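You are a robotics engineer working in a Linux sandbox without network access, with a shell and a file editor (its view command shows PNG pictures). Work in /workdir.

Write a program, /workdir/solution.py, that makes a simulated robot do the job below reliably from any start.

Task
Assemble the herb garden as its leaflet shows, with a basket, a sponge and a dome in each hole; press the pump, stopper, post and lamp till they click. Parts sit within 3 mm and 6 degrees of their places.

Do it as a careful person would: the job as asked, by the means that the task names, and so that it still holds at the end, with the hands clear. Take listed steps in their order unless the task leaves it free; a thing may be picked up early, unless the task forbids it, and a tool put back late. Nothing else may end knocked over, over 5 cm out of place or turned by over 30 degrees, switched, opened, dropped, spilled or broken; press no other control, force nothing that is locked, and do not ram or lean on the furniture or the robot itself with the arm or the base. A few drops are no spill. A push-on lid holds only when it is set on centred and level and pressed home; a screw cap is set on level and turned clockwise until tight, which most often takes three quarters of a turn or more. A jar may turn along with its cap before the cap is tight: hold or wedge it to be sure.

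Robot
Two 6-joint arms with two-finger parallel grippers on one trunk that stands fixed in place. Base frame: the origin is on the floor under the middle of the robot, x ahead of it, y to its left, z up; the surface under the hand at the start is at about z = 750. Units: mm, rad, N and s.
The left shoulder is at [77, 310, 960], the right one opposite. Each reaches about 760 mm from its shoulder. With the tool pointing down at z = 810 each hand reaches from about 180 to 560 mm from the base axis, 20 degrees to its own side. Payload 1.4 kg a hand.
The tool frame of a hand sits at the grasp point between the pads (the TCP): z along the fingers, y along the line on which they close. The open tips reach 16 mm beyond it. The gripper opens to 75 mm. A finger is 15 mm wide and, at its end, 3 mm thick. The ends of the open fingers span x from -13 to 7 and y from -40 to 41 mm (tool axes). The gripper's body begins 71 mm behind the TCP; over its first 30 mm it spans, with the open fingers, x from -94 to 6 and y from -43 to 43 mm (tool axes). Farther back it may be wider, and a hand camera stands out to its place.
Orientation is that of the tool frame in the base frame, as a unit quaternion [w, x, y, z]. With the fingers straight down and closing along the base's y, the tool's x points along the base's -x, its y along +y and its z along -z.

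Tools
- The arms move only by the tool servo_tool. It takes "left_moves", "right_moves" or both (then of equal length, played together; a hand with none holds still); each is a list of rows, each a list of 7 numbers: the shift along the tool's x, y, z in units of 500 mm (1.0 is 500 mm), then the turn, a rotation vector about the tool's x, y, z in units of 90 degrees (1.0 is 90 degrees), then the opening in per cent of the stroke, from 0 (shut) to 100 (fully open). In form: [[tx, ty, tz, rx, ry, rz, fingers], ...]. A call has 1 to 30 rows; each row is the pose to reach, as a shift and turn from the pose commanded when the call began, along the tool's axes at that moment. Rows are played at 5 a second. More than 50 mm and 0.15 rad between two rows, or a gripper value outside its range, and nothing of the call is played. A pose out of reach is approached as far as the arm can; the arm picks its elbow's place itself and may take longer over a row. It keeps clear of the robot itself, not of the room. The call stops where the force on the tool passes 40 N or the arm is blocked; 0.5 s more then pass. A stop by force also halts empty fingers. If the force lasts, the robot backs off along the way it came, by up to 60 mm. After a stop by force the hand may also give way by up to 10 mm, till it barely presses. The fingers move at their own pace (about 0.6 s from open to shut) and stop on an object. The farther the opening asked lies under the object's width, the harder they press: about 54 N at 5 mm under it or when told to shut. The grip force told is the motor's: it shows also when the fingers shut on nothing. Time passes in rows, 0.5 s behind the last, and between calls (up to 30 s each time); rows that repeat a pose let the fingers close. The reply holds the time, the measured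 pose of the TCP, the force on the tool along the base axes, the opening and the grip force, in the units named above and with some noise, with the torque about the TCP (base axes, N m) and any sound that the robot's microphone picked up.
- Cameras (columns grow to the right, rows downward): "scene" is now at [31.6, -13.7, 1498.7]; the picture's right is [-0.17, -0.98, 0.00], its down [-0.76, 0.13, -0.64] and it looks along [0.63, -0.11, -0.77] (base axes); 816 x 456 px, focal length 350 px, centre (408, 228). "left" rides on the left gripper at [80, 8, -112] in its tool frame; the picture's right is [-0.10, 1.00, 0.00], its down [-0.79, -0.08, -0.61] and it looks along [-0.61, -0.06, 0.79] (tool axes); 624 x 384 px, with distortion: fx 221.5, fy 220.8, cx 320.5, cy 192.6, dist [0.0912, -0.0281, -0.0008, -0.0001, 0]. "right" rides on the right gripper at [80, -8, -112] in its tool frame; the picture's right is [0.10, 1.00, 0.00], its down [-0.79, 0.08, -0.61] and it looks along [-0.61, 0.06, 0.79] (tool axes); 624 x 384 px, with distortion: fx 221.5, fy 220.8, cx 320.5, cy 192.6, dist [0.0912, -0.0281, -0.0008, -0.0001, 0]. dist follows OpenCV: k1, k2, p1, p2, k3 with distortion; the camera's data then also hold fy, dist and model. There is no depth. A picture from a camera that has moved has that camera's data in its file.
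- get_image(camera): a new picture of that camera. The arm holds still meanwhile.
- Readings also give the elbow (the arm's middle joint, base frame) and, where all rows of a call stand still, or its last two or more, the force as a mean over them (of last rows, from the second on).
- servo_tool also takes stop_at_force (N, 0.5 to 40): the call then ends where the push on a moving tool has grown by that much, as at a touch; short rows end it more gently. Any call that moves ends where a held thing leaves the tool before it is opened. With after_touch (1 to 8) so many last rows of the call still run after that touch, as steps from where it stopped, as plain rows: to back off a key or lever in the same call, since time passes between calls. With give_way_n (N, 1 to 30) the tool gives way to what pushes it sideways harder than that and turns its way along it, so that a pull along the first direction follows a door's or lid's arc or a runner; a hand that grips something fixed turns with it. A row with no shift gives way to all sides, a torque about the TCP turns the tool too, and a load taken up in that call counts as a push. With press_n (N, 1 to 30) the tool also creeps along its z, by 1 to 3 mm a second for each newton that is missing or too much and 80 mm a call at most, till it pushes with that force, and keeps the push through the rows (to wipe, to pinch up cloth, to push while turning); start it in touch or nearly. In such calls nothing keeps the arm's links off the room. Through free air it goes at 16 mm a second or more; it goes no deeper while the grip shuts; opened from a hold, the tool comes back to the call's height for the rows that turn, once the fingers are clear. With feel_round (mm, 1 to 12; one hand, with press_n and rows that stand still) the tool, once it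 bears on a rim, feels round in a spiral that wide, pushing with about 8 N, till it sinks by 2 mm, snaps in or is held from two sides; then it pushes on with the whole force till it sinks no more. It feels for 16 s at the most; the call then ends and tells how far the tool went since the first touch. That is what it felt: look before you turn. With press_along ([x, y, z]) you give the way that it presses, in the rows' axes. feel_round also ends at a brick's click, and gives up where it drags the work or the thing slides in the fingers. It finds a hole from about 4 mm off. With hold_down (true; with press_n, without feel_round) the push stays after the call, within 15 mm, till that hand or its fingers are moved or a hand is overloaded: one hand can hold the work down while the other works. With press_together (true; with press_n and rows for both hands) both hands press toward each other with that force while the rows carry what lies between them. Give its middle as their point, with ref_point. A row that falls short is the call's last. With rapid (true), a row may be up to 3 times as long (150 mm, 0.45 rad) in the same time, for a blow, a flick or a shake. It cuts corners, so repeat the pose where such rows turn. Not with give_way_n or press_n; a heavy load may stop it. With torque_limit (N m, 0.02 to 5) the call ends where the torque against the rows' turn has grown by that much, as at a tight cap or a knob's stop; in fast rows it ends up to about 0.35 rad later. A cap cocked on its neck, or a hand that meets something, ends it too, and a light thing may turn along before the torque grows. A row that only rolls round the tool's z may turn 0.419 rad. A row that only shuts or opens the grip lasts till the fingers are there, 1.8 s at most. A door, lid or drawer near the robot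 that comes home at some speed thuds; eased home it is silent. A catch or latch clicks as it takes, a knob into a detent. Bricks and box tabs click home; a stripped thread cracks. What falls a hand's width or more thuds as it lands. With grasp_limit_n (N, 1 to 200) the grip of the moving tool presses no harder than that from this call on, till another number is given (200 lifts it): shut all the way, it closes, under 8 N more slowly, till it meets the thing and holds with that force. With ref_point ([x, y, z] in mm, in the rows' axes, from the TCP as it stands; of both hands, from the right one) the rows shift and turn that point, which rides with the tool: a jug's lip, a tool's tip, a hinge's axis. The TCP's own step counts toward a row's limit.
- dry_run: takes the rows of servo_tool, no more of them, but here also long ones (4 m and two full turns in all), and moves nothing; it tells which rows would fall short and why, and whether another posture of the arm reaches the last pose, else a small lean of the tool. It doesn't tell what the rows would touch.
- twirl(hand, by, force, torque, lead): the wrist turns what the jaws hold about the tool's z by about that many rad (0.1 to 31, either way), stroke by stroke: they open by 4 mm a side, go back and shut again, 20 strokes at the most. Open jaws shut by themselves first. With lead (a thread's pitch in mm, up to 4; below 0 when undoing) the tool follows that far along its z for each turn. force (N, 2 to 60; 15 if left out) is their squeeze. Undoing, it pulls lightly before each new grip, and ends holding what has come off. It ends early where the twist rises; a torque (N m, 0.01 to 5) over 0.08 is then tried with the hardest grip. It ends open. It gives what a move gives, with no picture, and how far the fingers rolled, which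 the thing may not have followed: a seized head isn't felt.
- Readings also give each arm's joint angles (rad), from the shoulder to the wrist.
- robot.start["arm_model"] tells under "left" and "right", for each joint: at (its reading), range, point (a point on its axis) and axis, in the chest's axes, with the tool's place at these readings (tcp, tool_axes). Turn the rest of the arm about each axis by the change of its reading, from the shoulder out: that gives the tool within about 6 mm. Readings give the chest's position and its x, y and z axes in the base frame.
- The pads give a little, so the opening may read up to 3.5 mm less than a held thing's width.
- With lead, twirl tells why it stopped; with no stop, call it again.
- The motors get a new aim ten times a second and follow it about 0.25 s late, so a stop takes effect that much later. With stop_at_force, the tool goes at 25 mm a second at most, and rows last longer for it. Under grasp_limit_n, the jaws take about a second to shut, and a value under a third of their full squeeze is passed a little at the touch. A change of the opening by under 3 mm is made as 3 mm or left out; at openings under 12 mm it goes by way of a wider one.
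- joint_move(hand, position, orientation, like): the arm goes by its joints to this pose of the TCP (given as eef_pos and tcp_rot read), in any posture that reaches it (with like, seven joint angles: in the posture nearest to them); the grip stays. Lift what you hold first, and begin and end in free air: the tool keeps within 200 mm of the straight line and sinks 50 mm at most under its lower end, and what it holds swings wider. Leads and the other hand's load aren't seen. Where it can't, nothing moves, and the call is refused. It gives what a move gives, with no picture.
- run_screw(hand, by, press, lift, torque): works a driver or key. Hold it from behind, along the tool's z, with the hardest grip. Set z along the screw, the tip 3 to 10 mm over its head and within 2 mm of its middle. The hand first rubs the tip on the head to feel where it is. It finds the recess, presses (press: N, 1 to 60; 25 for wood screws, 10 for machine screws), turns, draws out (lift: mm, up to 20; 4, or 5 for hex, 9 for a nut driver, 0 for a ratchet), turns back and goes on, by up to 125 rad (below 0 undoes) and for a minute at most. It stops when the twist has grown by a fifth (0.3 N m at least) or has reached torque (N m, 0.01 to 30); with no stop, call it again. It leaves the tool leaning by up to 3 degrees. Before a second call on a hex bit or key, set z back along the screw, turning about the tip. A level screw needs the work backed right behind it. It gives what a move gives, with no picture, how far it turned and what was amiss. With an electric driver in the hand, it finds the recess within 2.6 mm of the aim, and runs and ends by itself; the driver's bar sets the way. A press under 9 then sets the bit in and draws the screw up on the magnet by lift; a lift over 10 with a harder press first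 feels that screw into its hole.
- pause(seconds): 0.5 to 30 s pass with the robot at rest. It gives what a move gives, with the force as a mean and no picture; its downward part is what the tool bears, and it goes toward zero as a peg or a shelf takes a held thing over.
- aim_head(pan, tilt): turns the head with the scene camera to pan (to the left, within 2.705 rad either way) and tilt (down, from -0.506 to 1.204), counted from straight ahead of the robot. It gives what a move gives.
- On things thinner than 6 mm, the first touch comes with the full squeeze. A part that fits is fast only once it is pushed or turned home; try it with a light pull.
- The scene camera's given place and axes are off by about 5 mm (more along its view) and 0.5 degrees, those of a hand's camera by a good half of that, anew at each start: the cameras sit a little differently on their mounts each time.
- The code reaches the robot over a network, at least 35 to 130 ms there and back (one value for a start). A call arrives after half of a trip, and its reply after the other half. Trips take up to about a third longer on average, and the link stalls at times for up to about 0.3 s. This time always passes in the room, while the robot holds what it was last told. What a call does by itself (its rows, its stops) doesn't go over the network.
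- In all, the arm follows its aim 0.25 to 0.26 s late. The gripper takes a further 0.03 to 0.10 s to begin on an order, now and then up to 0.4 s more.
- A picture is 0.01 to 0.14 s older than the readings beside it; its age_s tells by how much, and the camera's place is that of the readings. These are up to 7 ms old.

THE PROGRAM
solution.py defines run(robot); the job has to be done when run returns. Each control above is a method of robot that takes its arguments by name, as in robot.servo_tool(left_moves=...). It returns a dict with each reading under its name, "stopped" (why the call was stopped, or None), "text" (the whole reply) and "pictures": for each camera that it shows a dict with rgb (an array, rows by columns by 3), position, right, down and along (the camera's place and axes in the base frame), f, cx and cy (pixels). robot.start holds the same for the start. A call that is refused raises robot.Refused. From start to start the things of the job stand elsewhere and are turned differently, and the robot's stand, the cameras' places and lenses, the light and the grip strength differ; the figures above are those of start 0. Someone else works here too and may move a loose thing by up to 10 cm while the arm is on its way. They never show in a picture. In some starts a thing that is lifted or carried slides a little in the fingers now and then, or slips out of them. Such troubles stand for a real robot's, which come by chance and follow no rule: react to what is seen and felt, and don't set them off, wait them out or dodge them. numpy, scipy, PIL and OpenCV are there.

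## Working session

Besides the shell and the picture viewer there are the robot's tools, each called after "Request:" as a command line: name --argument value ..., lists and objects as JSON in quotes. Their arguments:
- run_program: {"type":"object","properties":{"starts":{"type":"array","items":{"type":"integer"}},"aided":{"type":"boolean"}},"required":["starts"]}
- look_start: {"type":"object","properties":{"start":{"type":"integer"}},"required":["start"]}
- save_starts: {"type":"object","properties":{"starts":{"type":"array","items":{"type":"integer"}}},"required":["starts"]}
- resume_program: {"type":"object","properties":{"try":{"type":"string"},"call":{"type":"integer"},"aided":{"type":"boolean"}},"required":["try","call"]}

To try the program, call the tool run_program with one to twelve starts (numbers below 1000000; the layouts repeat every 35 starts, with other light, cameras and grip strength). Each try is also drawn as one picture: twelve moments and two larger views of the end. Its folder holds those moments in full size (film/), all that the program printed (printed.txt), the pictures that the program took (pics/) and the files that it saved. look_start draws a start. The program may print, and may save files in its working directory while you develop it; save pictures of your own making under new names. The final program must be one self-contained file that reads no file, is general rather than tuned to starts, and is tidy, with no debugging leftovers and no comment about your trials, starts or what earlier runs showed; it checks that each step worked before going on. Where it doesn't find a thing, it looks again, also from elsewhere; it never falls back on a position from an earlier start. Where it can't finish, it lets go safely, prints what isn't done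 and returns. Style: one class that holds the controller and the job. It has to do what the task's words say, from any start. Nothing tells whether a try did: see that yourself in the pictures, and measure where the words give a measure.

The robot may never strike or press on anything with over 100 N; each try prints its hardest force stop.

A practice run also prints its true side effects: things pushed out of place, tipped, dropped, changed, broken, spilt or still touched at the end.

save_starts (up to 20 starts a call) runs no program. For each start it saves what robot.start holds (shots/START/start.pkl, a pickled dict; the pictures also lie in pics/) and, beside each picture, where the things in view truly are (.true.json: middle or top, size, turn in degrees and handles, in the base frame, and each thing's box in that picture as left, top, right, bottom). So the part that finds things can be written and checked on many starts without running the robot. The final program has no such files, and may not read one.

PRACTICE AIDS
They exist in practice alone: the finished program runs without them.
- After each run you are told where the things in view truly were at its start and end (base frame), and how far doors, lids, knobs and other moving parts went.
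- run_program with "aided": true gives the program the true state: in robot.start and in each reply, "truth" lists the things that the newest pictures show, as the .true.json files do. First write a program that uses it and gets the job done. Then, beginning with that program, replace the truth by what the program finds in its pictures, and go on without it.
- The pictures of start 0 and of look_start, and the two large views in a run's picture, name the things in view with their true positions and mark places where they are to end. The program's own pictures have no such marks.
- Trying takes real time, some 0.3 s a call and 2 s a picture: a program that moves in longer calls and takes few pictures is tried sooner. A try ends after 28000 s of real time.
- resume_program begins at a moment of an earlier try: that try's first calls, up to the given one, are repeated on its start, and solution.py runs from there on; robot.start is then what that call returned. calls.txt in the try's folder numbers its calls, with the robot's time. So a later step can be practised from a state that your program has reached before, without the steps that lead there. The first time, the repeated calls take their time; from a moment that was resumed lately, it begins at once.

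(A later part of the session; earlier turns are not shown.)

```bash
cd /workdir/src; wc -l *; cat a_*.py d_*.py
```

```text
  110 a_geometry.py
   84 b_shapes.py
  160 c_camera.py
  141 d_kit.py
  438 e_see.py
  140 f_move.py
  463 g_hands.py
 1536 total
"""Assembles the herb garden: pump, deck, stopper, baskets, sponges, domes, post and lamp.

Every part is known by its shape. Each picture is matched against these shapes, which tells at
once where the parts are, how a held part sits in the fingers and where the hand truly is.
Lengths are in mm; a pose is a 4 x 4 matrix in the base frame unless another frame is named.
"""
import itertools
from types import SimpleNamespace as Record

import cv2
import numpy as np
from scipy.linalg import block_diag
from scipy.spatial import ConvexHull
from scipy.spatial.transform import Rotation

# ---------------------------------------------------------------------------------- poses


def first(entry):
    return entry[0]


def among(thing, things):
    return any(thing is other for other in things)


def pose(place=(0, 0, 0), axes=np.eye(3)):
    T = np.eye(4)
    T[:3, :3], T[:3, 3] = axes, place
    return T


def shift(x=0.0, y=0.0, z=0.0):
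    return pose((x, y, z))


def turn(axis, angle):
    """Pose turned about the x, y or z axis by an angle in rad."""
    i, j = {'x': (1, 2), 'y': (2, 0), 'z': (0, 1)}[axis]
    T = np.eye(4)
    T[i, i] = T[j, j] = np.cos(angle)
    T[j, i], T[i, j] = np.sin(angle), -np.sin(angle)
    return T


def spin(degrees):
    return turn('z', np.radians(degrees))


def inv(T):
    return pose(-T[:3, :3].T @ T[:3, 3], T[:3, :3].T)


def apply(T, points):
    return np.asarray(points, float) @ T[:3, :3].T + T[:3, 3]


def unit(v):
    return v / np.maximum(np.linalg.norm(v, axis=-1, keepdims=True), 1e-9)


def from_twist(x):
    return pose(x[:3], Rotation.from_rotvec(x[3:6]).as_matrix())


def to_twist(T):
    return np.r_[T[:3, 3], Rotation.from_matrix(T[:3, :3]).as_rotvec()]


def heading(T):
    """Direction of a pose's x axis seen from above, in degrees."""
    return np.degrees(np.arctan2(T[1, 0], T[0, 0]))


def wrap(degrees):
    return (degrees + 180) % 360 - 180


def distance(A, B):
    return np.linalg.norm(A[:3, 3] - B[:3, 3])


def derivative(place, state):
    """Twist of the pose place(state), in its own frame, per unit of each entry of the state."""
    back = inv(place(state))
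    return np.transpose([to_twist(back @ place(state + step)) / 1e-4 for step in 1e-4 * np.eye(len(state))])


def covariance(spread, frame=np.eye(4)):
    """Covariance of a pose whose shifts and turns have this spread in a frame that rides on it."""
    axes = frame[:3, :3]
    moved = np.block([[axes, np.cross(frame[:3, 3], axes.T).T], [np.zeros((3, 3)), axes]]) * spread
    return moved @ moved.T


def lean(T):
    """Angle between a pose's z axis and the vertical, in degrees."""
    return np.degrees(np.arccos(np.clip(T[2, 2], -1, 1)))


def level(T):
    """The frame at a pose's origin that has the base's axes, relative to that pose."""
    return pose(axes=T[:3, :3].T)


def tool(yaw, tilt):
    """Fingers down, leaning outward by tilt toward the direction yaw (degrees)."""
    return spin(yaw) @ turn('y', np.pi - np.radians(tilt))


# -------------------------------------------------------------------------------- the kit

TABLE, TRAY_FLOOR, TRAY_RIM, TANK_RIM = 750.0, 24.0, 30.0, 75.0
HOLES = [(x, y) for y in (29, -29) for x in (-66, 66)]
FILLER, PEG = (0, -42), (0, 82.5)

# A part's frame has its origin under its middle (the lamp's: under its cap) and z upward.
TOP = dict(material=LIT, rims=(1,), crease=True, sides=False)
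UNSEEN = dict(material=LIT, rims=(), sides=False)
TRAY = join(block(279.6, 320.2, 29.5, 30, WOOD, corner=11, sides=False, solid=False, step=10))
PIN = dict(width=18, depth=12, material=BLACK, corner=2, step=2)
COVERED_TANK = join(without(join(block(240, 135, 0, 75, corner=14, solid=False, step=5, **TOP),
                                 block(36, 31, 0, 75, y=82, **TOP)), (-18.5, 18.5), (66, 69)),
                    frame(240, 135, 4, 0, 75), block(232, 127, 0, 6, **UNSEEN), block(low=75, high=96.5, y=PEG[1], **PIN))
TANK = join(COVERED_TANK, block(231, 126, 6, 75, corner=10, hole=True, step=5, **TOP), frame(50, 40, 3, 6, 12),
            block(50, 40, 6, 12, GREEN, solid=False), block(43, 33.5, 6, 12, GREEN, hole=True))
PUMP = join(block(40.4, 30.4, 1.5, 29.5, SLATE, crease=True, step=2), lathe([(4, 30), (4, 42)], **UNSEEN))
DECK = join(block(230, 125.5, 0, 6, GREEN, corner=10, sides=False, step=6),
            *[lathe([(17, 0), (17, 6)], GREEN, *hole, hole=True, rims=(1,)) for hole in HOLES],
            lathe([(9.8, 0), (9.8, 6)], GREEN, *FILLER, hole=True, rims=(1,)), block(12, 34, 6, 27, y=5, **UNSEEN))
STOPPER = join(lathe([(12.4, 7.4), (12.5, 19.8)], BLUE, crease=True), lathe([(9, 1), (9.5, 8)], BLUE, rims=(0,)))
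COLLAR = join(lathe([(19.8, 36), (19.9, 43), (18.5, 47.8)], BLACK, crease=True), lathe([(16, 36), (16, 48)], hole=True, **TOP))
BASKET = join(COLLAR, lathe([(10.4, .3), (16, 36)], BLACK, rims=(0,)))
RACK = lathe([(30, 0), (30, 19)], **UNSEEN)
RACKED_BASKET = join(RACK, COLLAR, lathe([(15, 20), (15.5, 36)], BLACK, rims=(0,), sides=False))
DIMPLE = lathe([(3.6, 50), (3.6, 55)], hole=True, **TOP)
SPONGE = join(lathe([(6.8, .2), (11.5, 30), (12.3, 42), (12.4, 54.7)], BROWN, crease=True), DIMPLE)
RACKED_SPONGE = join(RACK, lathe([(11.9, 20), (13.6, 55)], BROWN, crease=True), DIMPLE)
DOME = join(lathe([(24, .3), (23.7, 25.4), (22.1, 31), (17.8, 34.6), (12, 36)], CLEAR))
POST = join(block(27, 21, 0, 160, STEEL, crease=True, step=4), block(low=160, high=181.5, **PIN))
LAMP = without(join(block(198.6, 47.5, 0, 16.2, y=-82.5, corner=12, step=5, **TOP), block(28, 45.5, 0, 16.2, y=-36.3, **TOP),
                    block(32.4, 27.3, 0, 27.7, step=2, **TOP)), (-13.5, 13.5), (-62, -56))

# core: radius and height of a disc that shows the part's material from anywhere above.
# repeat: the turn after which it looks the same, 0 if it is round.
KINDS = dict(
    tray=Record(count=2, shape=TRAY, material=WOOD, core=(125, 24), repeat=180),
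    tank=Record(count=1, shape=TANK, material=WHITE, core=(55, 50), repeat=360),
    deck=Record(count=1, shape=DECK, material=GREEN, core=(50, 4), repeat=360),
    lamp=Record(count=1, shape=LAMP, material=WHITE, core=(10, 24), repeat=360),
    post=Record(count=1, shape=POST, material=STEEL, core=(8, 110), repeat=180),
    stopper=Record(count=1, shape=STOPPER, material=BLUE, core=(10, 18), repeat=0),
    dome=Record(count=4, shape=DOME, material=CLEAR, core=(18, 24), repeat=0),
    basket=Record(count=4, shape=BASKET, material=BLACK, core=(17, 44), repeat=0),
    sponge=Record(count=4, shape=SPONGE, material=BROWN, core=(9, 42), repeat=0),
    pump=Record(count=1, shape=PUMP, material=SLATE, core=(14, 24), repeat=180))
RACKED = dict(basket=RACKED_BASKET, sponge=RACKED_SPONGE)

# How each part is held. widths: by the direction (degrees) in which the hand faces it; y and tip: the place
# of the pinch and the height of the fingertips on it; force: of the grip; play: how far off its seat it may start.
# Heights over the seat: hover, from which it is lowered; stages, each an aim and the height that it must then
# be under; proud, up to which it counts as in its seat.
GRIPS = dict(
    tank=Record(widths={0: 12, 90: 18, 180: 12, 270: 18}, y=PEG[1], tip=83, force=200),
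    pump=Record(widths={0: 32, 90: 42}, y=0, tip=14, force=200, play=.7, hover=16, stages=[(-2, 4.5)], proud=4.5),
    deck=Record(widths={90: 14, 270: 14}, y=2, tip=10, force=200, play=.6, hover=16, stages=[(-4, 6)], proud=2.5),
    stopper=Record(widths={0: 26}, y=0, tip=11.5, force=200, play=.7, hover=17, stages=[(-1, 5)], proud=5),
    basket=Record(widths={0: 40}, y=0, tip=38, force=10, play=1.2, hover=45, stages=[(26, 33), (2, 8)], proud=6),
    sponge=Record(widths={0: 27}, y=0, tip=43, force=5, play=1.2, hover=55, stages=[(36, 43), (10, 16)], proud=6),
    dome=Record(widths={0: 47}, y=0, tip=9, force=8, play=.8, hover=22, stages=[(1, 7)], proud=6),
    post=Record(widths={0: 21, 90: 27}, y=0, tip=112, force=200, play=.7, hover=31, stages=[(12, 19), (3, 12)], proud=12),
    lamp=Record(widths={90: 32, 270: 32}, y=-4, tip=7.5, force=200, play=.7, hover=31, stages=[(12, 19), (5, 15)], proud=15))
TILTS = (*range(0, 50, 6), -6, -12, -18, -24)  # degrees by which the fingers may point ahead
PINCH, FINGERTIPS = shift(-1, 0, 10), shift(4, 0, 16)  # in the tool's frame

# The leaflet's steps: the part, what it sits on, and its seats there.
STEPS = [('pump', 'tank', [shift(z=6)]), ('deck', 'tank', [shift(z=68)]), ('stopper', 'deck', [shift(*FILLER, -2.5)]),
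         *[(name, 'deck', [shift(*hole, z) for hole in HOLES]) for name, z in (('basket', -30.5), ('sponge', -28), ('dome', 5.5))],
         ('post', 'tank', [shift(*PEG, 75)]), ('lamp', 'post', [shift(z=160)])]
CLICKING = ('pump', 'stopper', 'post', 'lamp')
# The height of the face on which a part is pressed, and the fingers' opening for it.
PRESSED = dict(pump=(30, 16), deck=(27, 0), stopper=(20, 0), post=(182, 0), lamp=(28, 0))
PUSHES = (4, 10, 15, 19, 23, 27, 31, 35)
WATCHED = ('post', 'lamp')  # the hand that holds them cannot see their seats

# Back edge (x) and thickness (y) of a finger along the tool's z; its front edge is at x = 6.
FINGER = [(-45, -44.7, 22.1), (-25, -34.4, 13.5), (-3, -20.8, 5.9), (10, -10.5, 4.0), (16, -5.0, 2.7)]
FINGERS = {side: join(loft([oblong(6 - back, thick, z, (6 + back) / 2, side * thick / 2) for z, back, thick in FINGER],
                           BLACK, rims=(4,), step=2), block(60, 30, -64, -45, x=-24, y=side * 15, **UNSEEN)) for side in (-1, 1)}
PALM = join(block(100, 130, -200, -64, x=-44, **UNSEEN))
HAND = join(PALM, block(100, 50, -175, -98, x=56, **UNSEEN), block(90, 90, -280, -200, x=-44, **UNSEEN))
FINGER_POINTS = np.array([(x, y, z) for z in (16, 10, 3, -4, -12, -22, -33, -45, -60)
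                          for back, thick in [[np.interp(z, *np.transpose(FINGER)[[0, k]]) for k in (1, 2)]]
                          for x in np.linspace(back - 2 - max(0, -45 - z), 7, 3 + (z < 0) + (z < -20)) for y in (0, thick)])
BODY_POINTS = np.array([*itertools.product(np.linspace(-94, 6, 7), np.linspace(-43, 43, 6), (-68,)),
                        *itertools.product((-94, -44, 6), (-43, -15, 15, 43), (-90, -115)),
                        *itertools.product((72, 88, 105), (-24, 0, 24), (-101, -120, -140)),
                        *itertools.product((20, 45), (-15, 15), (-135, -165))])
AHEAD, BETWEEN_FINGERS = shift(2, 0, 178), shift(-92, 0, 187)  # places that a hand's camera sees well
MOUNTS = dict(left=from_twist([80, 7.9, -111.1, -.4968, -.548, 1.602]),
              right=from_twist([80, -7.9, -111.1, -.534, -.484, 1.4165]))

# -------------------------------------------------------------------------------- the arm

LOWEST = np.array([-2.583, -1.536, .035, -1.536, .035, -2.059])
HIGHEST = np.array([3.019, 2.059, 3.054, 1.536, 3.107, 2.059])
UPPER_ARM, FOREARM, FOREARM_SLANT = 264.0, np.hypot(245, 60), np.arctan2(245, 60)
STIFFNESS = np.array([80, 80, 80, 10, 10, 10]) * 1e3  # N mm per rad
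FRICTION = np.array([6, 15, 11, 10, 10, 8]) * 1e-3  # rad by which each joint trails its aim
TREMOR = FRICTION * (1, 1, -1, 1, 1, 1)
HELD_UP = 7  # mm over its goal at which a hand counts as resting on something
ROW_UNITS = np.array([500] * 3 + [np.pi / 2] * 3)
ROBOT_PLATE = hull([oblong(300, 760, z, x=-5) for z in (880, 915)])
WRIST_TO_TOOL = shift(44, 0, 166.3)


def shoulder(sign):
    """Foot of an arm; sign is 1 for the right arm and -1 for the left one."""
    return np.array([60.0, -300.0 * sign, 960.0])


def forward(sign, q):
    return (pose(shoulder(sign)) @ turn('z', sign * q[0]) @ shift(20) @ turn('y', q[1]) @ shift(z=UPPER_ARM)
            @ turn('y', q[2] - np.pi / 2) @ shift(245, 0, 60) @ turn('y', q[3]) @ shift(74)
            @ turn('z', sign * (np.pi / 2 - q[4])) @ turn('y', np.pi / 2) @ turn('z', sign * q[5]) @ WRIST_TO_TOOL)


def backward(sign, T):
    """Joint angles for a tool pose; beyond the reach, those of the stretched arm pointing there."""
    wrist = T[:3, 3] - T[:3, :3] @ WRIST_TO_TOOL[:3, 3] - shoulder(sign)
    swing = np.arctan2(wrist[1], wrist[0])
    local = turn('z', -swing) @ T
    pitch, sway = np.arctan2(-local[2, 2], local[0, 2]), np.arcsin(np.clip(local[1, 2], -1, 1))
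    out, up = np.hypot(*wrist[:2]) - 20 - 74 * np.cos(pitch), wrist[2] + 74 * np.sin(pitch)
    bend = np.arccos(np.clip((out ** 2 + up ** 2 - UPPER_ARM ** 2 - FOREARM ** 2) / (2 * UPPER_ARM * FOREARM), -1, 1))
    lift = np.arctan2(out, up) - np.arctan2(FOREARM * np.sin(bend), UPPER_ARM + FOREARM * np.cos(bend))
    rest = (turn('y', pitch) @ turn('z', sway) @ turn('y', np.pi / 2)).T @ local
    return np.array([sign * swing, lift, bend + np.pi / 2 - FOREARM_SLANT, pitch - lift - bend + FOREARM_SLANT,
                     np.pi / 2 - sign * sway, sign * np.arctan2(rest[1, 0], rest[0, 0])])


def leeway(q):
    """How far (rad) the joints are from their stops, and the elbow from being stretched."""
    return min((q - LOWEST).min(), (HIGHEST - q).min(), (q[2] - np.pi / 2 + FOREARM_SLANT - .25) / 2)


def jacobian(sign, q):
    """Shift and turn of the tool, along the base's axes, per rad of each joint."""
    return np.kron(np.eye(2), forward(sign, q)[:3, :3]) @ derivative(lambda joints: forward(sign, joints), q)
```

```bash
cd /workdir/src; cat e_*.py
```

```text
# -------------------------------------------------------------------------------- the job

# Spreads of a part's pose: shifts in mm and turns in rad, in its own frame.
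STANDING = np.array([.35, .35, .001, 1e-5, 1e-5, .004])  # from one picture to the next
UNSURE = np.array([8, 8, .01, 1e-4, 1e-4, .12])
SEATED = np.array([.05, .05, .05, 1e-4, 1e-4, 1e-4])
FREE = np.array([4, 4, 4, .1, .1, .1])
# Those of a held part, at the pinch: y runs from finger to finger and z upward.
GRIPPED = np.array([1.2, .4, 1.2, .008, .02, .01])
CREEPING = np.array([.1, .05, .7, .001, .008, .002])  # from one picture to the next
SLIPPED = np.array([.7, .2, 5, .004, .01, .004])
KNOCKED = np.array([.8, .2, 5, .004, .12, .004])
HEAD_ERROR = np.array([5, 5, 7, .009, .009, .009])
GROPING = [(0, 0), (0, 0), *circle(1.8, 0)[::9, :2]]
DARK = ('basket', 'sponge', 'pump')
WORKSPACE = (420, -150), (250, 520)  # middle and extent
PLAY = np.array([3, 3, 3, .003, .004, .004, .006, .006, .006])  # of an arm's foot and joints


class HerbGarden:
    """Controls both arms and assembles the herb garden.

    One filter holds the errors of the three cameras and the poses of all things. Each of them
    has a slot in doubt, their common covariance.
    """

    def __init__(self, robot):
        self.robot, self.reading, self.doubt = robot, robot.start, np.zeros((0, 0))
        self.head = Record(name='scene', held=None, gains=[], state=np.zeros(6), slot=self.new_slot(covariance(HEAD_ERROR)))
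        self.arms = self.left, self.right = self.new_arm('left', -1), self.new_arm('right', 1)
        self.kit = [Record(kind=name, shape=RACKED.get(name, kind.shape), material=kind.material, core=kind.core,
                           T=None, holder=None, match=None, last_seen=None, mistaken=[],
                           drift=covariance(STANDING), slot=self.new_slot(covariance(UNSURE)))
                    for name, kind in KINDS.items() for _ in range(kind.count)]
        self.tank = next(thing for thing in self.kit if thing.kind == 'tank')
        self.last_arm = self.last_moved = self.right
        self.clicks, self.placed, self.trouble = 0, None, None

    def new_slot(self, doubt):
        self.doubt = block_diag(self.doubt, doubt)
        return slice(len(self.doubt) - len(doubt), len(self.doubt))

    def forget(self, thing, doubt):
        """Marks a thing's pose as known only within this covariance."""
        self.doubt[thing.slot], self.doubt[:, thing.slot] = 0, 0
        self.doubt[thing.slot, thing.slot] = doubt

    def new_arm(self, name, sign):
        """An arm's state is what its readings miss: joint offsets, a shift of its foot, and joint play."""
        arm = Record(name=name, sign=sign, state=np.zeros(15), mount=MOUNTS[name], mount_looks=0, gains=[], held=None,
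                     mount_weight=np.diag([1 / 3] * 3 + [1 / .004] * 3) ** 2, grip=75.0, hold=0,
                     pinch=None, slip=SLIPPED, plan=None)
        arm.command = self.read_pose(arm)
        arm.last_seen = backward(sign, arm.command)
        tip = jacobian(sign, backward(sign, pose((400, -200 * sign, 830)) @ tool(0, 0)))[:3] / 7
        offsets = np.eye(6) / .05 ** 2 + tip.T @ tip
        arm.slot = self.new_slot(block_diag(np.linalg.inv(offsets), np.diag(PLAY ** 2)))
        return arm

    # ---------------------------------------------------------------- where everything is

    def read_pose(self, arm):
        w, x, y, z = self.reading[arm.name + '_tcp_rot']
        return pose(self.reading[arm.name + '_eef_pos'], Rotation.from_quat([x, y, z, w]).as_matrix())

    def opening(self, arm):
        return self.reading[arm.name + '_opening']

    @staticmethod
    def fading(arm, q):
        """The share of the joint play last seen that still holds at these joint angles."""
        return np.exp(-(np.linalg.norm(q - arm.last_seen) / .9) ** 2)

    def true_pose(self, arm, q, state=None):
        state = arm.state if state is None else state
        play = self.fading(arm, q) * state[6:]
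        return pose(play[:3]) @ forward(arm.sign, q + state[:6] + play[3:])

    def joints_for(self, arm, T):
        """The joint readings at which the tool truly stands at T."""
        play = self.fading(arm, backward(arm.sign, T) - arm.state[:6]) * arm.state[6:]
        return backward(arm.sign, pose(-play[:3]) @ T) - arm.state[:6] - play[3:]

    def joints(self, arm):
        return backward(arm.sign, self.read_pose(arm))

    def hand(self, arm):
        return self.true_pose(arm, self.joints(arm))

    def where(self, thing):
        """A thing's pose is kept relative to its holder: a hand, the tank or nothing."""
        if thing.holder is None:
            return thing.T
        return (self.hand(thing.holder) if self.is_held(thing) else self.where(thing.holder)) @ thing.T

    def is_held(self, thing):
        return among(thing.holder, self.arms)

    def other(self, arm):
        return self.left if arm is self.right else self.right

    @property
    def things(self):
        """The things of the kit whose places are known."""
        return [thing for thing in self.kit if thing.T is not None and (thing.holder is not self.tank or self.tank.T is not None)]

    def missing(self, kind):
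        return [thing for thing in self.kit if thing.kind == kind and thing.T is None]

    def loosen(self, thing, T):
        """Notes that a thing is on its own at about this pose, or at an unknown one."""
        if self.is_held(thing):
            thing.holder.held = None
        thing.last_seen, thing.T, thing.holder = self.where(thing), T, None
        if T is not None:
            self.forget(thing, covariance(UNSURE if lean(T) < 2 else FREE, level(T)))
            thing.drift = covariance(STANDING, level(T))

    def note_grip(self, arm):
        """Notes that the held part has newly come to rest in the fingers."""
        pinch = inv(arm.held.T) @ PINCH
        arm.pinch = pose(pinch[:3, 3]) @ spin(heading(pinch @ spin(90)) - 90)
        self.forget(arm.held, covariance(GRIPPED, arm.pinch))
        arm.held.drift = covariance(CREEPING, arm.pinch)

    def all(self, kind):
        return [thing for thing in self.things if thing.kind == kind]

    def loose(self, kind):
        return [thing for thing in self.all(kind) if thing.holder is None]

    def floor(self, places, tanks=()):
        """Height of the table, tray or tray's rim at each place, or of the floor or deck of a given tank."""
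        height = np.full(np.shape(places)[:-1], TABLE)
        floors = [(tray.T, *part) for part in (((152, 172), TRAY_RIM), ((133, 153), TRAY_FLOOR)) for tray in self.all('tray')]
        floors += [(tank.T, (116, 63), 6 if tank.shape is TANK else 74) for tank in tanks]
        for T, extent, z in floors:
            local = (np.asarray(places)[..., :2] - T[:2, 3]) @ T[:2, :2]
            height = np.where((np.abs(local) < extent).all(-1), TABLE + z, height)
        return height

    # ----------------------------------------------------------------------------- seeing

    def eye_pose(self, view, state):
        if view.eye is self.head:
            return view.told @ from_twist(state)
        return self.true_pose(view.eye, view.q, state) @ view.eye.mount

    def in_view(self, view, thing):
        """A thing's pose in the camera's frame."""
        if thing.holder is view.eye:
            return inv(view.eye.mount) @ thing.T
        return inv(view.T) @ self.where(thing)

    def covers(self, view):
        """All that may hide something in this view, as (thing or None, shape, pose in the camera's frame)."""
        found = [(thing, thing.shape, self.in_view(view, thing)) for thing in self.things if thing.shape.hulls]
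        for arm in self.arms:
            T, body = (inv(arm.mount), PALM) if arm is view.eye else (inv(view.T) @ self.hand(arm), HAND)
            found += [(None, body, T), *[(None, FINGERS[side], T @ shift(y=side * self.opening(arm) / 2)) for side in FINGERS]]
        return found

    @staticmethod
    def trace(view, thing, T, covers):
        """Outline of a thing at T, less what the covers hide."""
        def apart(shape, place):
            ranges = np.linalg.norm([T[:3, 3], place[:3, 3]], axis=1)
            halves = np.arcsin(np.minimum(np.array([thing.shape.radius, shape.radius]) / ranges, 1))
            return np.arccos(np.clip(T[:3, 3] @ place[:3, 3] / ranges.prod(), -1, 1)) > halves.sum()
        near = [(shape, place) for other, shape, place in covers
                if other is None or other is not thing and not apart(shape, place)]
        return outline(view, thing.shape, T, near)

    def snap(self, eye):
        """Takes a picture and places its camera by what is known so far."""
        picture = self.robot.get_image(camera=eye.name)['pictures'][eye.name]
        gains = balance(picture) if len(eye.gains) < 3 else None
        if gains is not None:
            eye.gains.append(gains)
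        view = read_picture(picture, np.mean(eye.gains, 0) if eye.gains else 1)
        view.eye = eye
        for arm in self.arms:
            if arm.held is not None and arm is not eye:
                self.age(arm, self.joints(arm))
        if eye is not self.head:
            view.q, view.opening = backward(eye.sign, view.told @ inv(MOUNTS[eye.name])), self.opening(eye)
            self.age(eye, view.q)
            if eye.held is None and view.opening > 50 and eye.mount_looks < 6:
                self.match_fingers(view)
        view.T = self.eye_pose(view, eye.state)
        return view

    def age(self, arm, q):
        """Lets what is known of an arm's play fade, now that it has moved on to these joint angles."""
        kept = np.r_[np.ones(6), np.full(9, self.fading(arm, q))]
        stirred = min(.15, .01 + 10 * np.linalg.norm(q - arm.last_seen))
        arm.state, arm.last_seen = arm.state * kept, q
        self.doubt[arm.slot] *= kept[:, None]
        self.doubt[:, arm.slot] *= kept
        self.doubt[arm.slot, arm.slot] += np.diag(np.r_[np.full(6, 1e-7), PLAY ** 2 * (1 + stirred - kept[6:] ** 2)])

    def match_fingers(self, view):
        """Finds where the camera really sits on the hand from the open fingers in its picture."""
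        arm, mount = view.eye, view.eye.mount
        for reach in (12, 9, 6, 4, 3, 2) if arm.mount_looks < 2 else (3, 2):
            rows = []
            for side, finger in FINGERS.items():
                T = inv(mount) @ shift(y=side * view.opening / 2)
                line = outline(view, finger, T)
                rows.append(np.c_[slopes(view, line, T)[1], np.transpose(find_edges(view, line, reach))][line.pixels[:, 1] < 250])
            slope, offset, weight = np.split(np.vstack(rows), (6, 7), 1)
            step, total = robust_step(slope, offset[:, 0], weight[:, 0], reach, arm.mount_weight, to_twist(inv(arm.mount) @ mount))
            mount = mount @ from_twist(step)
        arm.mount, arm.mount_weight, arm.mount_looks = mount, total / (3 if arm.mount_looks < 2 else 1), arm.mount_looks + 1

    def sweep(self, view, things, doubt, pivot, count):
        """The twist about a pivot in the camera's frame, within the doubt, that best lays these things on the picture."""
        covers = self.covers(view)
        placed = [(thing, self.in_view(view, thing)) for thing in things]
        lines = [(self.trace(view, thing, T, covers), T) for thing, T in placed]
        points = np.vstack([np.zeros((0, 3))] + [apply(inv(pivot) @ T, line.points) for line, T in lines])
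        if len(points) < 20:
            return np.zeros(6)
        some = np.linspace(0, len(points) - 1, min(250, len(points))).astype(int)
        line = Record(normals=np.vstack([line.normals for line, _ in lines])[some],
                      material=np.concatenate([line.material for line, _ in lines])[some])
        root, random, best = np.linalg.cholesky(doubt), np.random.default_rng(0), np.zeros((1, 6))
        for count, width, gap in ((count, 1.3, 3), (600, .4, 2.5), (400, .15, 2)):
            tries = np.vstack([best, best[np.arange(count) % len(best)] + width * random.normal(size=(count, 6))])
            moves = tries @ root.T
            moved = points[some] @ Rotation.from_rotvec(-moves[:, 3:]).as_matrix() + moves[:, None, :3]
            scores = agreement(view, line, project(view, apply(pivot, moved)), gap) * (1 - .004 * (tries ** 2).sum(1))
            best = tries[np.argsort(-scores)[:10]]
        return root @ best[0]

    def measure(self, view, thing, covers, reach):
        """Slopes, offsets and weights of a thing's edges; sets its match from 0 to 1, or None if it is unseen."""
        T = self.in_view(view, thing)
        line, thing.match = self.trace(view, thing, T, covers), None
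        if len(line.points) < 10:
            return None
        offset, weight = find_edges(view, line, reach)
        trust = trusted(weight * EDGE_WEIGHT, offset, reach) + 1e-9
        swelling = (1 - (1 + EDGE_BIAS ** 2 * trust.sum()) ** -.5) * trust / trust.sum()
        own, camera, offset = [rows - swelling @ rows for rows in (*slopes(view, line, T), offset)]
        thing.match = np.mean(weight * np.exp(-(offset / (.75 * reach)) ** 2))
        return Record(thing=thing, line=line, own=own, camera=camera, offset=offset, weight=weight * EDGE_WEIGHT)

    def match_one(self, view, thing, doubt, reaches=(4, 3, 2, 2)):
        """Moves one thing alone until its outline lies on the picture's edges."""
        before = thing.T
        for reach in reaches:
            edges = self.measure(view, thing, self.covers(view), reach)
            if edges is not None:
                step, _ = robust_step(edges.own, edges.offset, edges.weight, reach, np.linalg.inv(doubt),
                                      to_twist(inv(before) @ thing.T))
                thing.T = thing.T @ from_twist(step)

    def sweep_eye(self, view, things):
        """The change of the camera's state, within its doubt, that best lays these things on the picture."""
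        eye = view.eye
        slope, doubt = derivative(lambda state: self.eye_pose(view, state), eye.state), self.doubt[eye.slot, eye.slot]
        spread = slope @ doubt @ slope.T
        twist = self.sweep(view, things, spread, np.eye(4), 8000 if np.trace(spread[3:, 3:]) > .001 else 1500)
        return doubt @ slope.T @ np.linalg.solve(spread, to_twist(inv(from_twist(twist))))

    def filter_rows(self, view, edges, eye_moves):
        """How a thing's edges move with each entry of the filter, their offsets and their weights."""
        thing, holder, own = edges.thing, edges.thing.holder, edges.own
        slope = np.zeros((len(own), len(self.doubt)))
        slope[:, thing.slot] = own
        if holder is not view.eye:
            slope[:, view.eye.slot] = edges.camera @ eye_moves
            if holder is self.tank:
                slope[:, holder.slot] = own @ derivative(lambda twist: from_twist(twist) @ thing.T, np.zeros(6))
            elif holder is not None:
                q = self.joints(holder)
                slope[:, holder.slot] = own @ derivative(lambda state: self.true_pose(holder, q, state) @ thing.T, holder.state)
        return slope, edges.offset, edges.weight * (thing.match > .25)

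    def match(self, view, things):
        """Moves the camera and the things until their outlines lie on the picture's edges. Tells whether they do."""
        eye, eyes, known = view.eye, [self.head, *self.arms], self.things
        poses, states, prior = [thing.T for thing in known], [other.state for other in eyes], np.linalg.inv(self.doubt)
        fixed, drift = [thing for thing in things if not self.is_held(thing)], np.zeros(len(prior))

        def move():
            for thing, T in zip(known, poses):
                thing.T = T @ from_twist(drift[thing.slot])
            for other, state in zip(eyes, states):
                other.state = state + drift[other.slot]
            view.T = self.eye_pose(view, eye.state)
        drift[eye.slot] = self.sweep_eye(view, fixed)
        for reach in (7, 5, 4, 3, 3, 2, 2):
            move()
            covers, eye_moves = self.covers(view), derivative(lambda state: self.eye_pose(view, state), eye.state)
            seen = [edges for thing in things for edges in [self.measure(view, thing, covers, reach)] if edges]
            if seen:
                rows = [self.filter_rows(view, edges, eye_moves) for edges in seen]
                step, total = robust_step(*map(np.concatenate, zip(*rows)), reach, prior, drift)
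                drift += step
        fitting = sum(len(edges.offset) for edges in seen if edges.thing.match > .4 and among(edges.thing, fixed))
        placed = fitting >= 60 if fixed else bool(seen)
        if placed:
            self.doubt = np.linalg.inv(total)
        drift *= placed
        move()
        return placed

    def refit(self, view, thing, spread, frame):
        """Tries poses round a thing's supposed one, spread in a frame on it. Tells whether one fits clearly better."""
        def shown():
            return len(self.trace(view, thing, self.in_view(view, thing), self.covers(view)).points) + 1
        before, score, count = thing.T, self.likeness(view, thing), shown()
        twist = self.sweep(view, [thing], covariance(spread), self.in_view(view, thing) @ frame, 2500)
        thing.T = before @ frame @ from_twist(twist) @ inv(frame)
        self.match_one(view, thing, covariance(spread, frame))
        surprise = np.linalg.norm(to_twist(inv(before @ frame) @ thing.T @ frame) / spread)
        if self.likeness(view, thing) * min(1, shown() / count) ** .5 > max(score + .07 + .02 * surprise, .3):
            return True
        thing.T = before
        return False

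    def follow_post(self, view, post):
        """Finds how far the held post has slid, by the step from its shaft to its dark pin. Tells whether it has."""
        T, slides = self.in_view(view, post), np.arange(-20, 45, .5)
        eye = inv(T)[:2, 3]
        front = np.sign(eye) * (np.abs(eye) == np.abs(eye).max())

        def brightness(half, heights):
            points = np.array([(*(front * half + front[::-1] * side), z) for z in heights for side in (-4, 0, 4)])
            return tone(sample(view.rgb, project(view, apply(T, points - slides[:, None, None] * (0, 0, 1)))))[..., 0].mean(1)
        steps = brightness((13.5, 10.5), (155, 157, 159)) - brightness((9, 6), (161, 163, 165, 168))
        slide = slides[steps.argmax()]
        self.note('post slide %.1f step %.2f' % (slide, steps.max()))
        if steps.max() < .7 or abs(slide) < 4:
            return False
        post.T = post.T @ shift(z=-slide)
        return True

    def look(self, eye):
        """Takes a picture and corrects all that is known by it."""
        view, load = self.snap(eye), eye.held
        for thing in self.things:
            self.doubt[thing.slot, thing.slot] += thing.drift
        if load is not None:
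            moved = self.follow_post(view, load) if load.kind == 'post' else self.refit(view, load, eye.slip, eye.pinch)
            if moved or eye.slip is KNOCKED:
                self.note_grip(eye)
        eye.slip = SLIPPED
        if not self.match(view, self.things) and load is not None:
            self.match(view, [load])
        return view

    # ---------------------------------------------------------------------------- finding

    @staticmethod
    def core(thing):
        radius, height = thing.core
        return np.vstack([circle(radius, height)[::3], circle(radius / 2, height)[::6]])

    def search(self, view, thing, centre, extent):
        """Likely standing poses of a thing within the extent round a place, as (score, pose)."""
        back, big = inv(view.T), thing.core[0] > 30
        pitch = np.linalg.norm(view.T[:3, 3] - [*centre[:2], TABLE]) / view.focal[0] * (3 if big else 1.3)
        axes = [np.arange(c - e, c + e, pitch) for c, e in zip(centre, np.broadcast_to(extent, 2))]
        places = np.stack(np.meshgrid(*axes), -1).reshape(-1, 2)
        places = np.c_[places, np.full(len(places), TABLE) if thing.kind in ('tray', 'tank') else self.floor(places, self.all('tank'))]
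        colour = filling(view, thing.material, project(view, apply(back, places[:, None] + self.core(thing))))
        likely = colour > max(.15, .45 * colour.max())
        places, colour, found = places[likely], colour[likely], []
        tiles = places[:, :2] // (200 if big else 80)
        for tile in np.unique(tiles, axis=0):
            here = np.flatnonzero((tiles == tile).all(1))
            for yaw in range(0, KINDS[thing.kind].repeat or 1, 3 if big or thing.kind == 'lamp' else 10):
                line = outline(view, thing.shape, back @ pose(places[here].mean(0)) @ spin(yaw))
                if len(line.points) < 12:
                    continue
                some = np.linspace(0, len(line.points) - 1, min(70, len(line.points))).astype(int)
                pixels = project(view, apply(back, places[here, None] + apply(spin(yaw), line.points[some])))
                line = Record(normals=line.normals[some], material=line.material[some])
                scores = colour[here] * agreement(view, line, pixels, 2.5 if big else 1.5)
                found += [(scores[i], pose(places[here[i]]) @ spin(yaw)) for i in np.argsort(-scores)[:3 if big else 40]]
        return found

    def likeness(self, view, thing):
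        """How well a thing's edges and colour fit the picture where it is thought to be, from 0 to 1."""
        covers = self.covers(view)
        edges = self.measure(view, thing, covers, 2)
        if edges is None:
            return 0
        core = apply(self.in_view(view, thing), self.core(thing))
        for other, shape, place in covers:
            if other is not thing:
                core = core[~hidden(apply(inv(place), core), inv(place)[:3, 3], shape.hulls, 0)]
        pixels = project(view, core)
        pixels = pixels[in_picture(view, pixels)]
        colour = filling(view, thing.material, pixels) if len(pixels) > 3 else .6
        return (thing.match * agreement(view, edges.line, edges.line.pixels[None], 1.5)[0] * colour) ** (1 / 3)

    def is_taken(self, thing, T):
        """Whether the thing would stand within another one at T."""
        if thing.kind == 'tray':
            return any(distance(T, other.T) < 270 for other in self.all('tray') if other is not thing)
        radius, height = thing.core
        points = apply(T, np.vstack([circle(radius, z)[::6] for z in (height / 2, height)] + [[0, 0, height / 2]]))
        return any(clearance(apply(inv(self.where(other)), points), other.shape.hulls) < 0 for other in self.things
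                   if not among(thing, (other, other.holder)) and distance(T, self.where(other)) < 200)

    def find(self, view, thing, candidates):
        """Puts a missing thing at the best of the candidate poses, if one fits. Tells whether one did."""
        tried, best = [], (.45, None)
        for _, T in sorted(candidates, key=first, reverse=True):
            if any(distance(T, other) < 15 and abs(wrap(heading(T) - heading(other))) < 25 for other in tried):
                continue
            mistaken = view.eye is self.head and any(distance(T, other) < 15 for other in thing.mistaken)
            if not mistaken and not self.is_taken(thing, T):
                tried.append(T)
                thing.T = T
                self.match_one(view, thing, covariance(UNSURE, level(T)))
                best = max(best, (self.likeness(view, thing), thing.T), key=first)
            if len(tried) == 5:
                break
        thing.match, thing.T = best
        if thing.T is not None:
            self.loosen(thing, thing.T)
        return thing.T is not None

    def discover(self, view, kinds, areas=None):
        """Looks in a view for the missing things of these kinds; in the areas (middle, extent), else where they belong."""
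        for kind in kinds:
            usual = [WORKSPACE] if kind in ('tray', 'tank') else [(tray.T[:2, 3], 145) for tray in self.all('tray')]
            missing = self.missing(kind)
            candidates = missing and [entry for area in areas or usual for entry in self.search(view, missing[0], *area)]
            for thing in missing:
                if not self.find(view, thing, candidates):
                    break
```

```bash
cd /workdir/src; cat f_*.py
```

```text
    # ----------------------------------------------------------------------------- moving

    def send(self, arm, joints, grip=None, **options):
        """Plays a list of joint aims, a row each. A stop or a lost load raises an error."""
        arm.grip, self.last_moved = arm.grip if grip is None else grip, arm
        for start in range(0, len(joints), 30):
            poses = [forward(arm.sign, q) for q in joints[start:start + 30]]
            rows = [[*(to_twist(inv(arm.command) @ T) / ROW_UNITS).tolist(), arm.grip / .75] for T in poses]
            self.reading = self.robot.servo_tool(**{arm.name + '_moves': rows}, **options)
            heard, stopped = self.reading.get('heard', ''), self.reading['stopped']
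            self.clicks += heard.count('snap') - heard.count('pop')
            arm.command = self.read_pose(arm) if stopped else poses[-1]
            if arm.held is not None and self.opening(arm) < arm.hold - 7:
                kind = arm.held.kind
                self.loosen(arm.held, None)
                raise RuntimeError(f'the {kind} slipped out of the fingers')
            if stopped:
                raise RuntimeError(stopped)

    def aim(self, arm):
        return backward(arm.sign, arm.command)

    def rows_through(self, arm, corners, pace=35):
        """Joint aims from the present one through the corners, eased in and out, about pace mm apart."""
        corners = np.array([self.aim(arm), *corners])
        fine = np.vstack([np.linspace(a, b, 8, endpoint=False) for a, b in zip(corners, corners[1:])] + [corners[-1:]])
        poses = [forward(arm.sign, q) for q in fine]
        steps = [to_twist(inv(A) @ B) for A, B in zip(poses, poses[1:])]
        length = np.cumsum([0] + [max(np.linalg.norm(s[:3]), 330 * np.linalg.norm(s[3:]), 1e-6) for s in steps])
        speeds = np.ones(int(length[-1] / pace) + 3)
        speeds[[0, -1]], speeds[-2] = .4, .75
        marks = np.cumsum(speeds) / speeds.sum() * length[-1]
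        return list(np.transpose([np.interp(marks, length, column) for column in fine.T]))

    def line_to(self, arm, goal):
        """Moves the tool straight to a pose and shakes it to rest there."""
        start = self.true_pose(arm, self.aim(arm))
        way = to_twist(inv(start) @ goal)
        corners = [self.joints_for(arm, start @ from_twist(way * share)) for share in (.25, .5, .75, 1)]
        self.send_shaking(arm, self.rows_through(arm, corners, 12))

    def send_shaking(self, arm, rows, **options):
        """Plays the rows and ends with a fading tremor that frees the joints from their friction."""
        tremor = [rows[-1] + (-1) ** k * size * TREMOR for k, size in enumerate(np.linspace(1.8, .3, 8))]
        self.send(arm, rows + tremor + rows[-1:], **options)
        arm.command = arm.command @ from_twist(.7 * to_twist(inv(arm.command) @ self.read_pose(arm)))

    def glide(self, arm, goal, exact=False):
        """Moves the tool straight to a pose without a tremor, each joint's aim leading by its friction."""
        start = self.hand(arm)
        way = to_twist(inv(start) @ goal)
        count = int(max(np.linalg.norm(way[:3]), 200 * np.linalg.norm(way[3:])) / 10) + 2
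        rows = [self.joints_for(arm, start @ from_twist(way * share))
                for share in np.sin(np.arange(1, count + 1) / count * np.pi / 2)]
        sense = np.clip((rows[-1] - self.joints(arm)) / .004, -1, 1)
        self.send(arm, [q + .85 * FRICTION * sense for q in rows])
        if exact and abs(self.miss(arm, goal)[2]) > 1.2:
            short = rows[-1] - self.joints(arm)
            self.send(arm, [self.aim(arm) + short * (short * sense > 0)] * 2)

    def rise(self, arm, height=40):
        self.glide(arm, shift(z=height) @ self.hand(arm))

    def miss(self, arm, goal, point=PINCH):
        """How far a frame that rides on the tool is from where it would be at the goal, in the base's axes."""
        here, there = self.hand(arm) @ point, goal @ point
        return np.r_[here[:3, 3] - there[:3, 3], to_twist(here @ inv(there))[3:]]

    def settle(self, arm, goal, play, point=PINCH):
        """Brings the hand to rest at the goal, within the play unless something holds it up."""
        clicks = self.clicks
        for attempt in range(5):
            miss = self.miss(arm, goal, point)
            there = np.hypot(*miss[:2]) < play and abs(miss[2]) < 3 and np.linalg.norm(miss[3:]) < .015
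            if there or self.clicks > clicks or attempt > 1 and miss[2] > HELD_UP:
                break
            self.line_to(arm, goal)

    def relax(self, arm):
        """Takes the strain off an arm by aiming at where it is."""
        self.send(arm, self.rows_through(arm, [self.joints(arm)], 15))

    def squeeze(self, arm, opening, force=200):
        self.send(arm, [self.aim(arm)] * 2, grip=opening, grasp_limit_n=force)

    def room(self, arm, T, opening, load=None, ignore=()):
        """Least gap between the hand at T, with a load given as (thing, pose in the tool's frame), and all else."""
        fingers = [(FINGER_POINTS + (0, opening / 2, 0)) * (1, side, 1) for side in (-1, 1)]
        carried = [] if load is None else [apply(load[1], load[0].shape.edges[::4, :3])]
        points = apply(T, np.vstack([BODY_POINTS, *fingers, *carried]))
        gaps = [(points[:, 2] - self.floor(points)).min(), clearance(points, [ROBOT_PLATE]),
                (self.back_edge() + .2 * (points[:, 2] - TABLE) - points[:, 0]).min()]
        if not among(self.other(arm), ignore):
            gaps.append(clearance(apply(inv(self.hand(self.other(arm))), points), HAND.hulls) - 15)
        for thing in self.things:
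            if thing.shape.hulls and thing is not arm.held and not among(thing, ignore):
                local = apply(inv(self.where(thing)), points)
                local = local[np.linalg.norm(local, axis=1) < thing.shape.radius + 40]
                if len(local):
                    gaps.append(clearance(local, thing.shape.hulls))
        return min(gaps)

    def back_edge(self):
        """The leaflet and other things stand behind the trays; the hands keep in front of them."""
        return max([tray.T[0, 3] + 185 for tray in self.all('tray')], default=np.inf)

    def raised(self, arm, T, height):
        """Joints for a pose lifted to the height, and drawn in toward the shoulder as far as that takes."""
        inward = unit((shoulder(arm.sign) - T[:3, 3]) * (1, 1, 0))
        for pull in range(0, 300, 15):
            q = self.joints_for(arm, pose(pull * inward + (0, 0, max(0, height - T[2, 3]))) @ T)
            if leeway(q) > .05:
                return q
        return self.joints_for(arm, T)

    def travel(self, arm, goal, shake=False, **options):
        """Takes the hand to a pose by the lowest way that keeps it and its load clear of everything."""
        start, load = self.hand(arm), arm.held and (arm.held, arm.held.T)
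        opening = self.opening(arm) if load else max(self.opening(arm), options.get('grip', 0))
        ends, best = [(T, self.room(arm, T, opening, load) - 2) for T in (start, goal)], (-np.inf, None)

        def slack(T):
            return self.room(arm, T, opening, load) - min(25, *[gap + .25 * distance(T, end) for end, gap in ends])
        for height in (0, 860, 890, 920, 950, 990, 1030, 1070):
            corners = [self.raised(arm, T, height) for T in (start, goal) if T[2, 3] < height] + [self.joints_for(arm, goal)]
            least = min(slack(self.true_pose(arm, q)) for q in self.rows_through(arm, corners, 20)[1:])
            best = max(best, (least - height / 1000, corners), key=first)
            if least >= 0:
                break
        (self.send_shaking if shake else self.send)(arm, self.rows_through(arm, best[1], 28 if load else 38), **options)

    def park(self, arm):
        goal = pose((150, -560 * arm.sign, 1010)) @ tool(-60 * arm.sign, 8)
        if distance(self.hand(arm), goal) > 60:
            self.travel(arm, goal)

    def use(self, arm):
        """Clears the other arm out of the way of this one."""
        self.park(self.other(arm))
        self.last_arm = arm
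```

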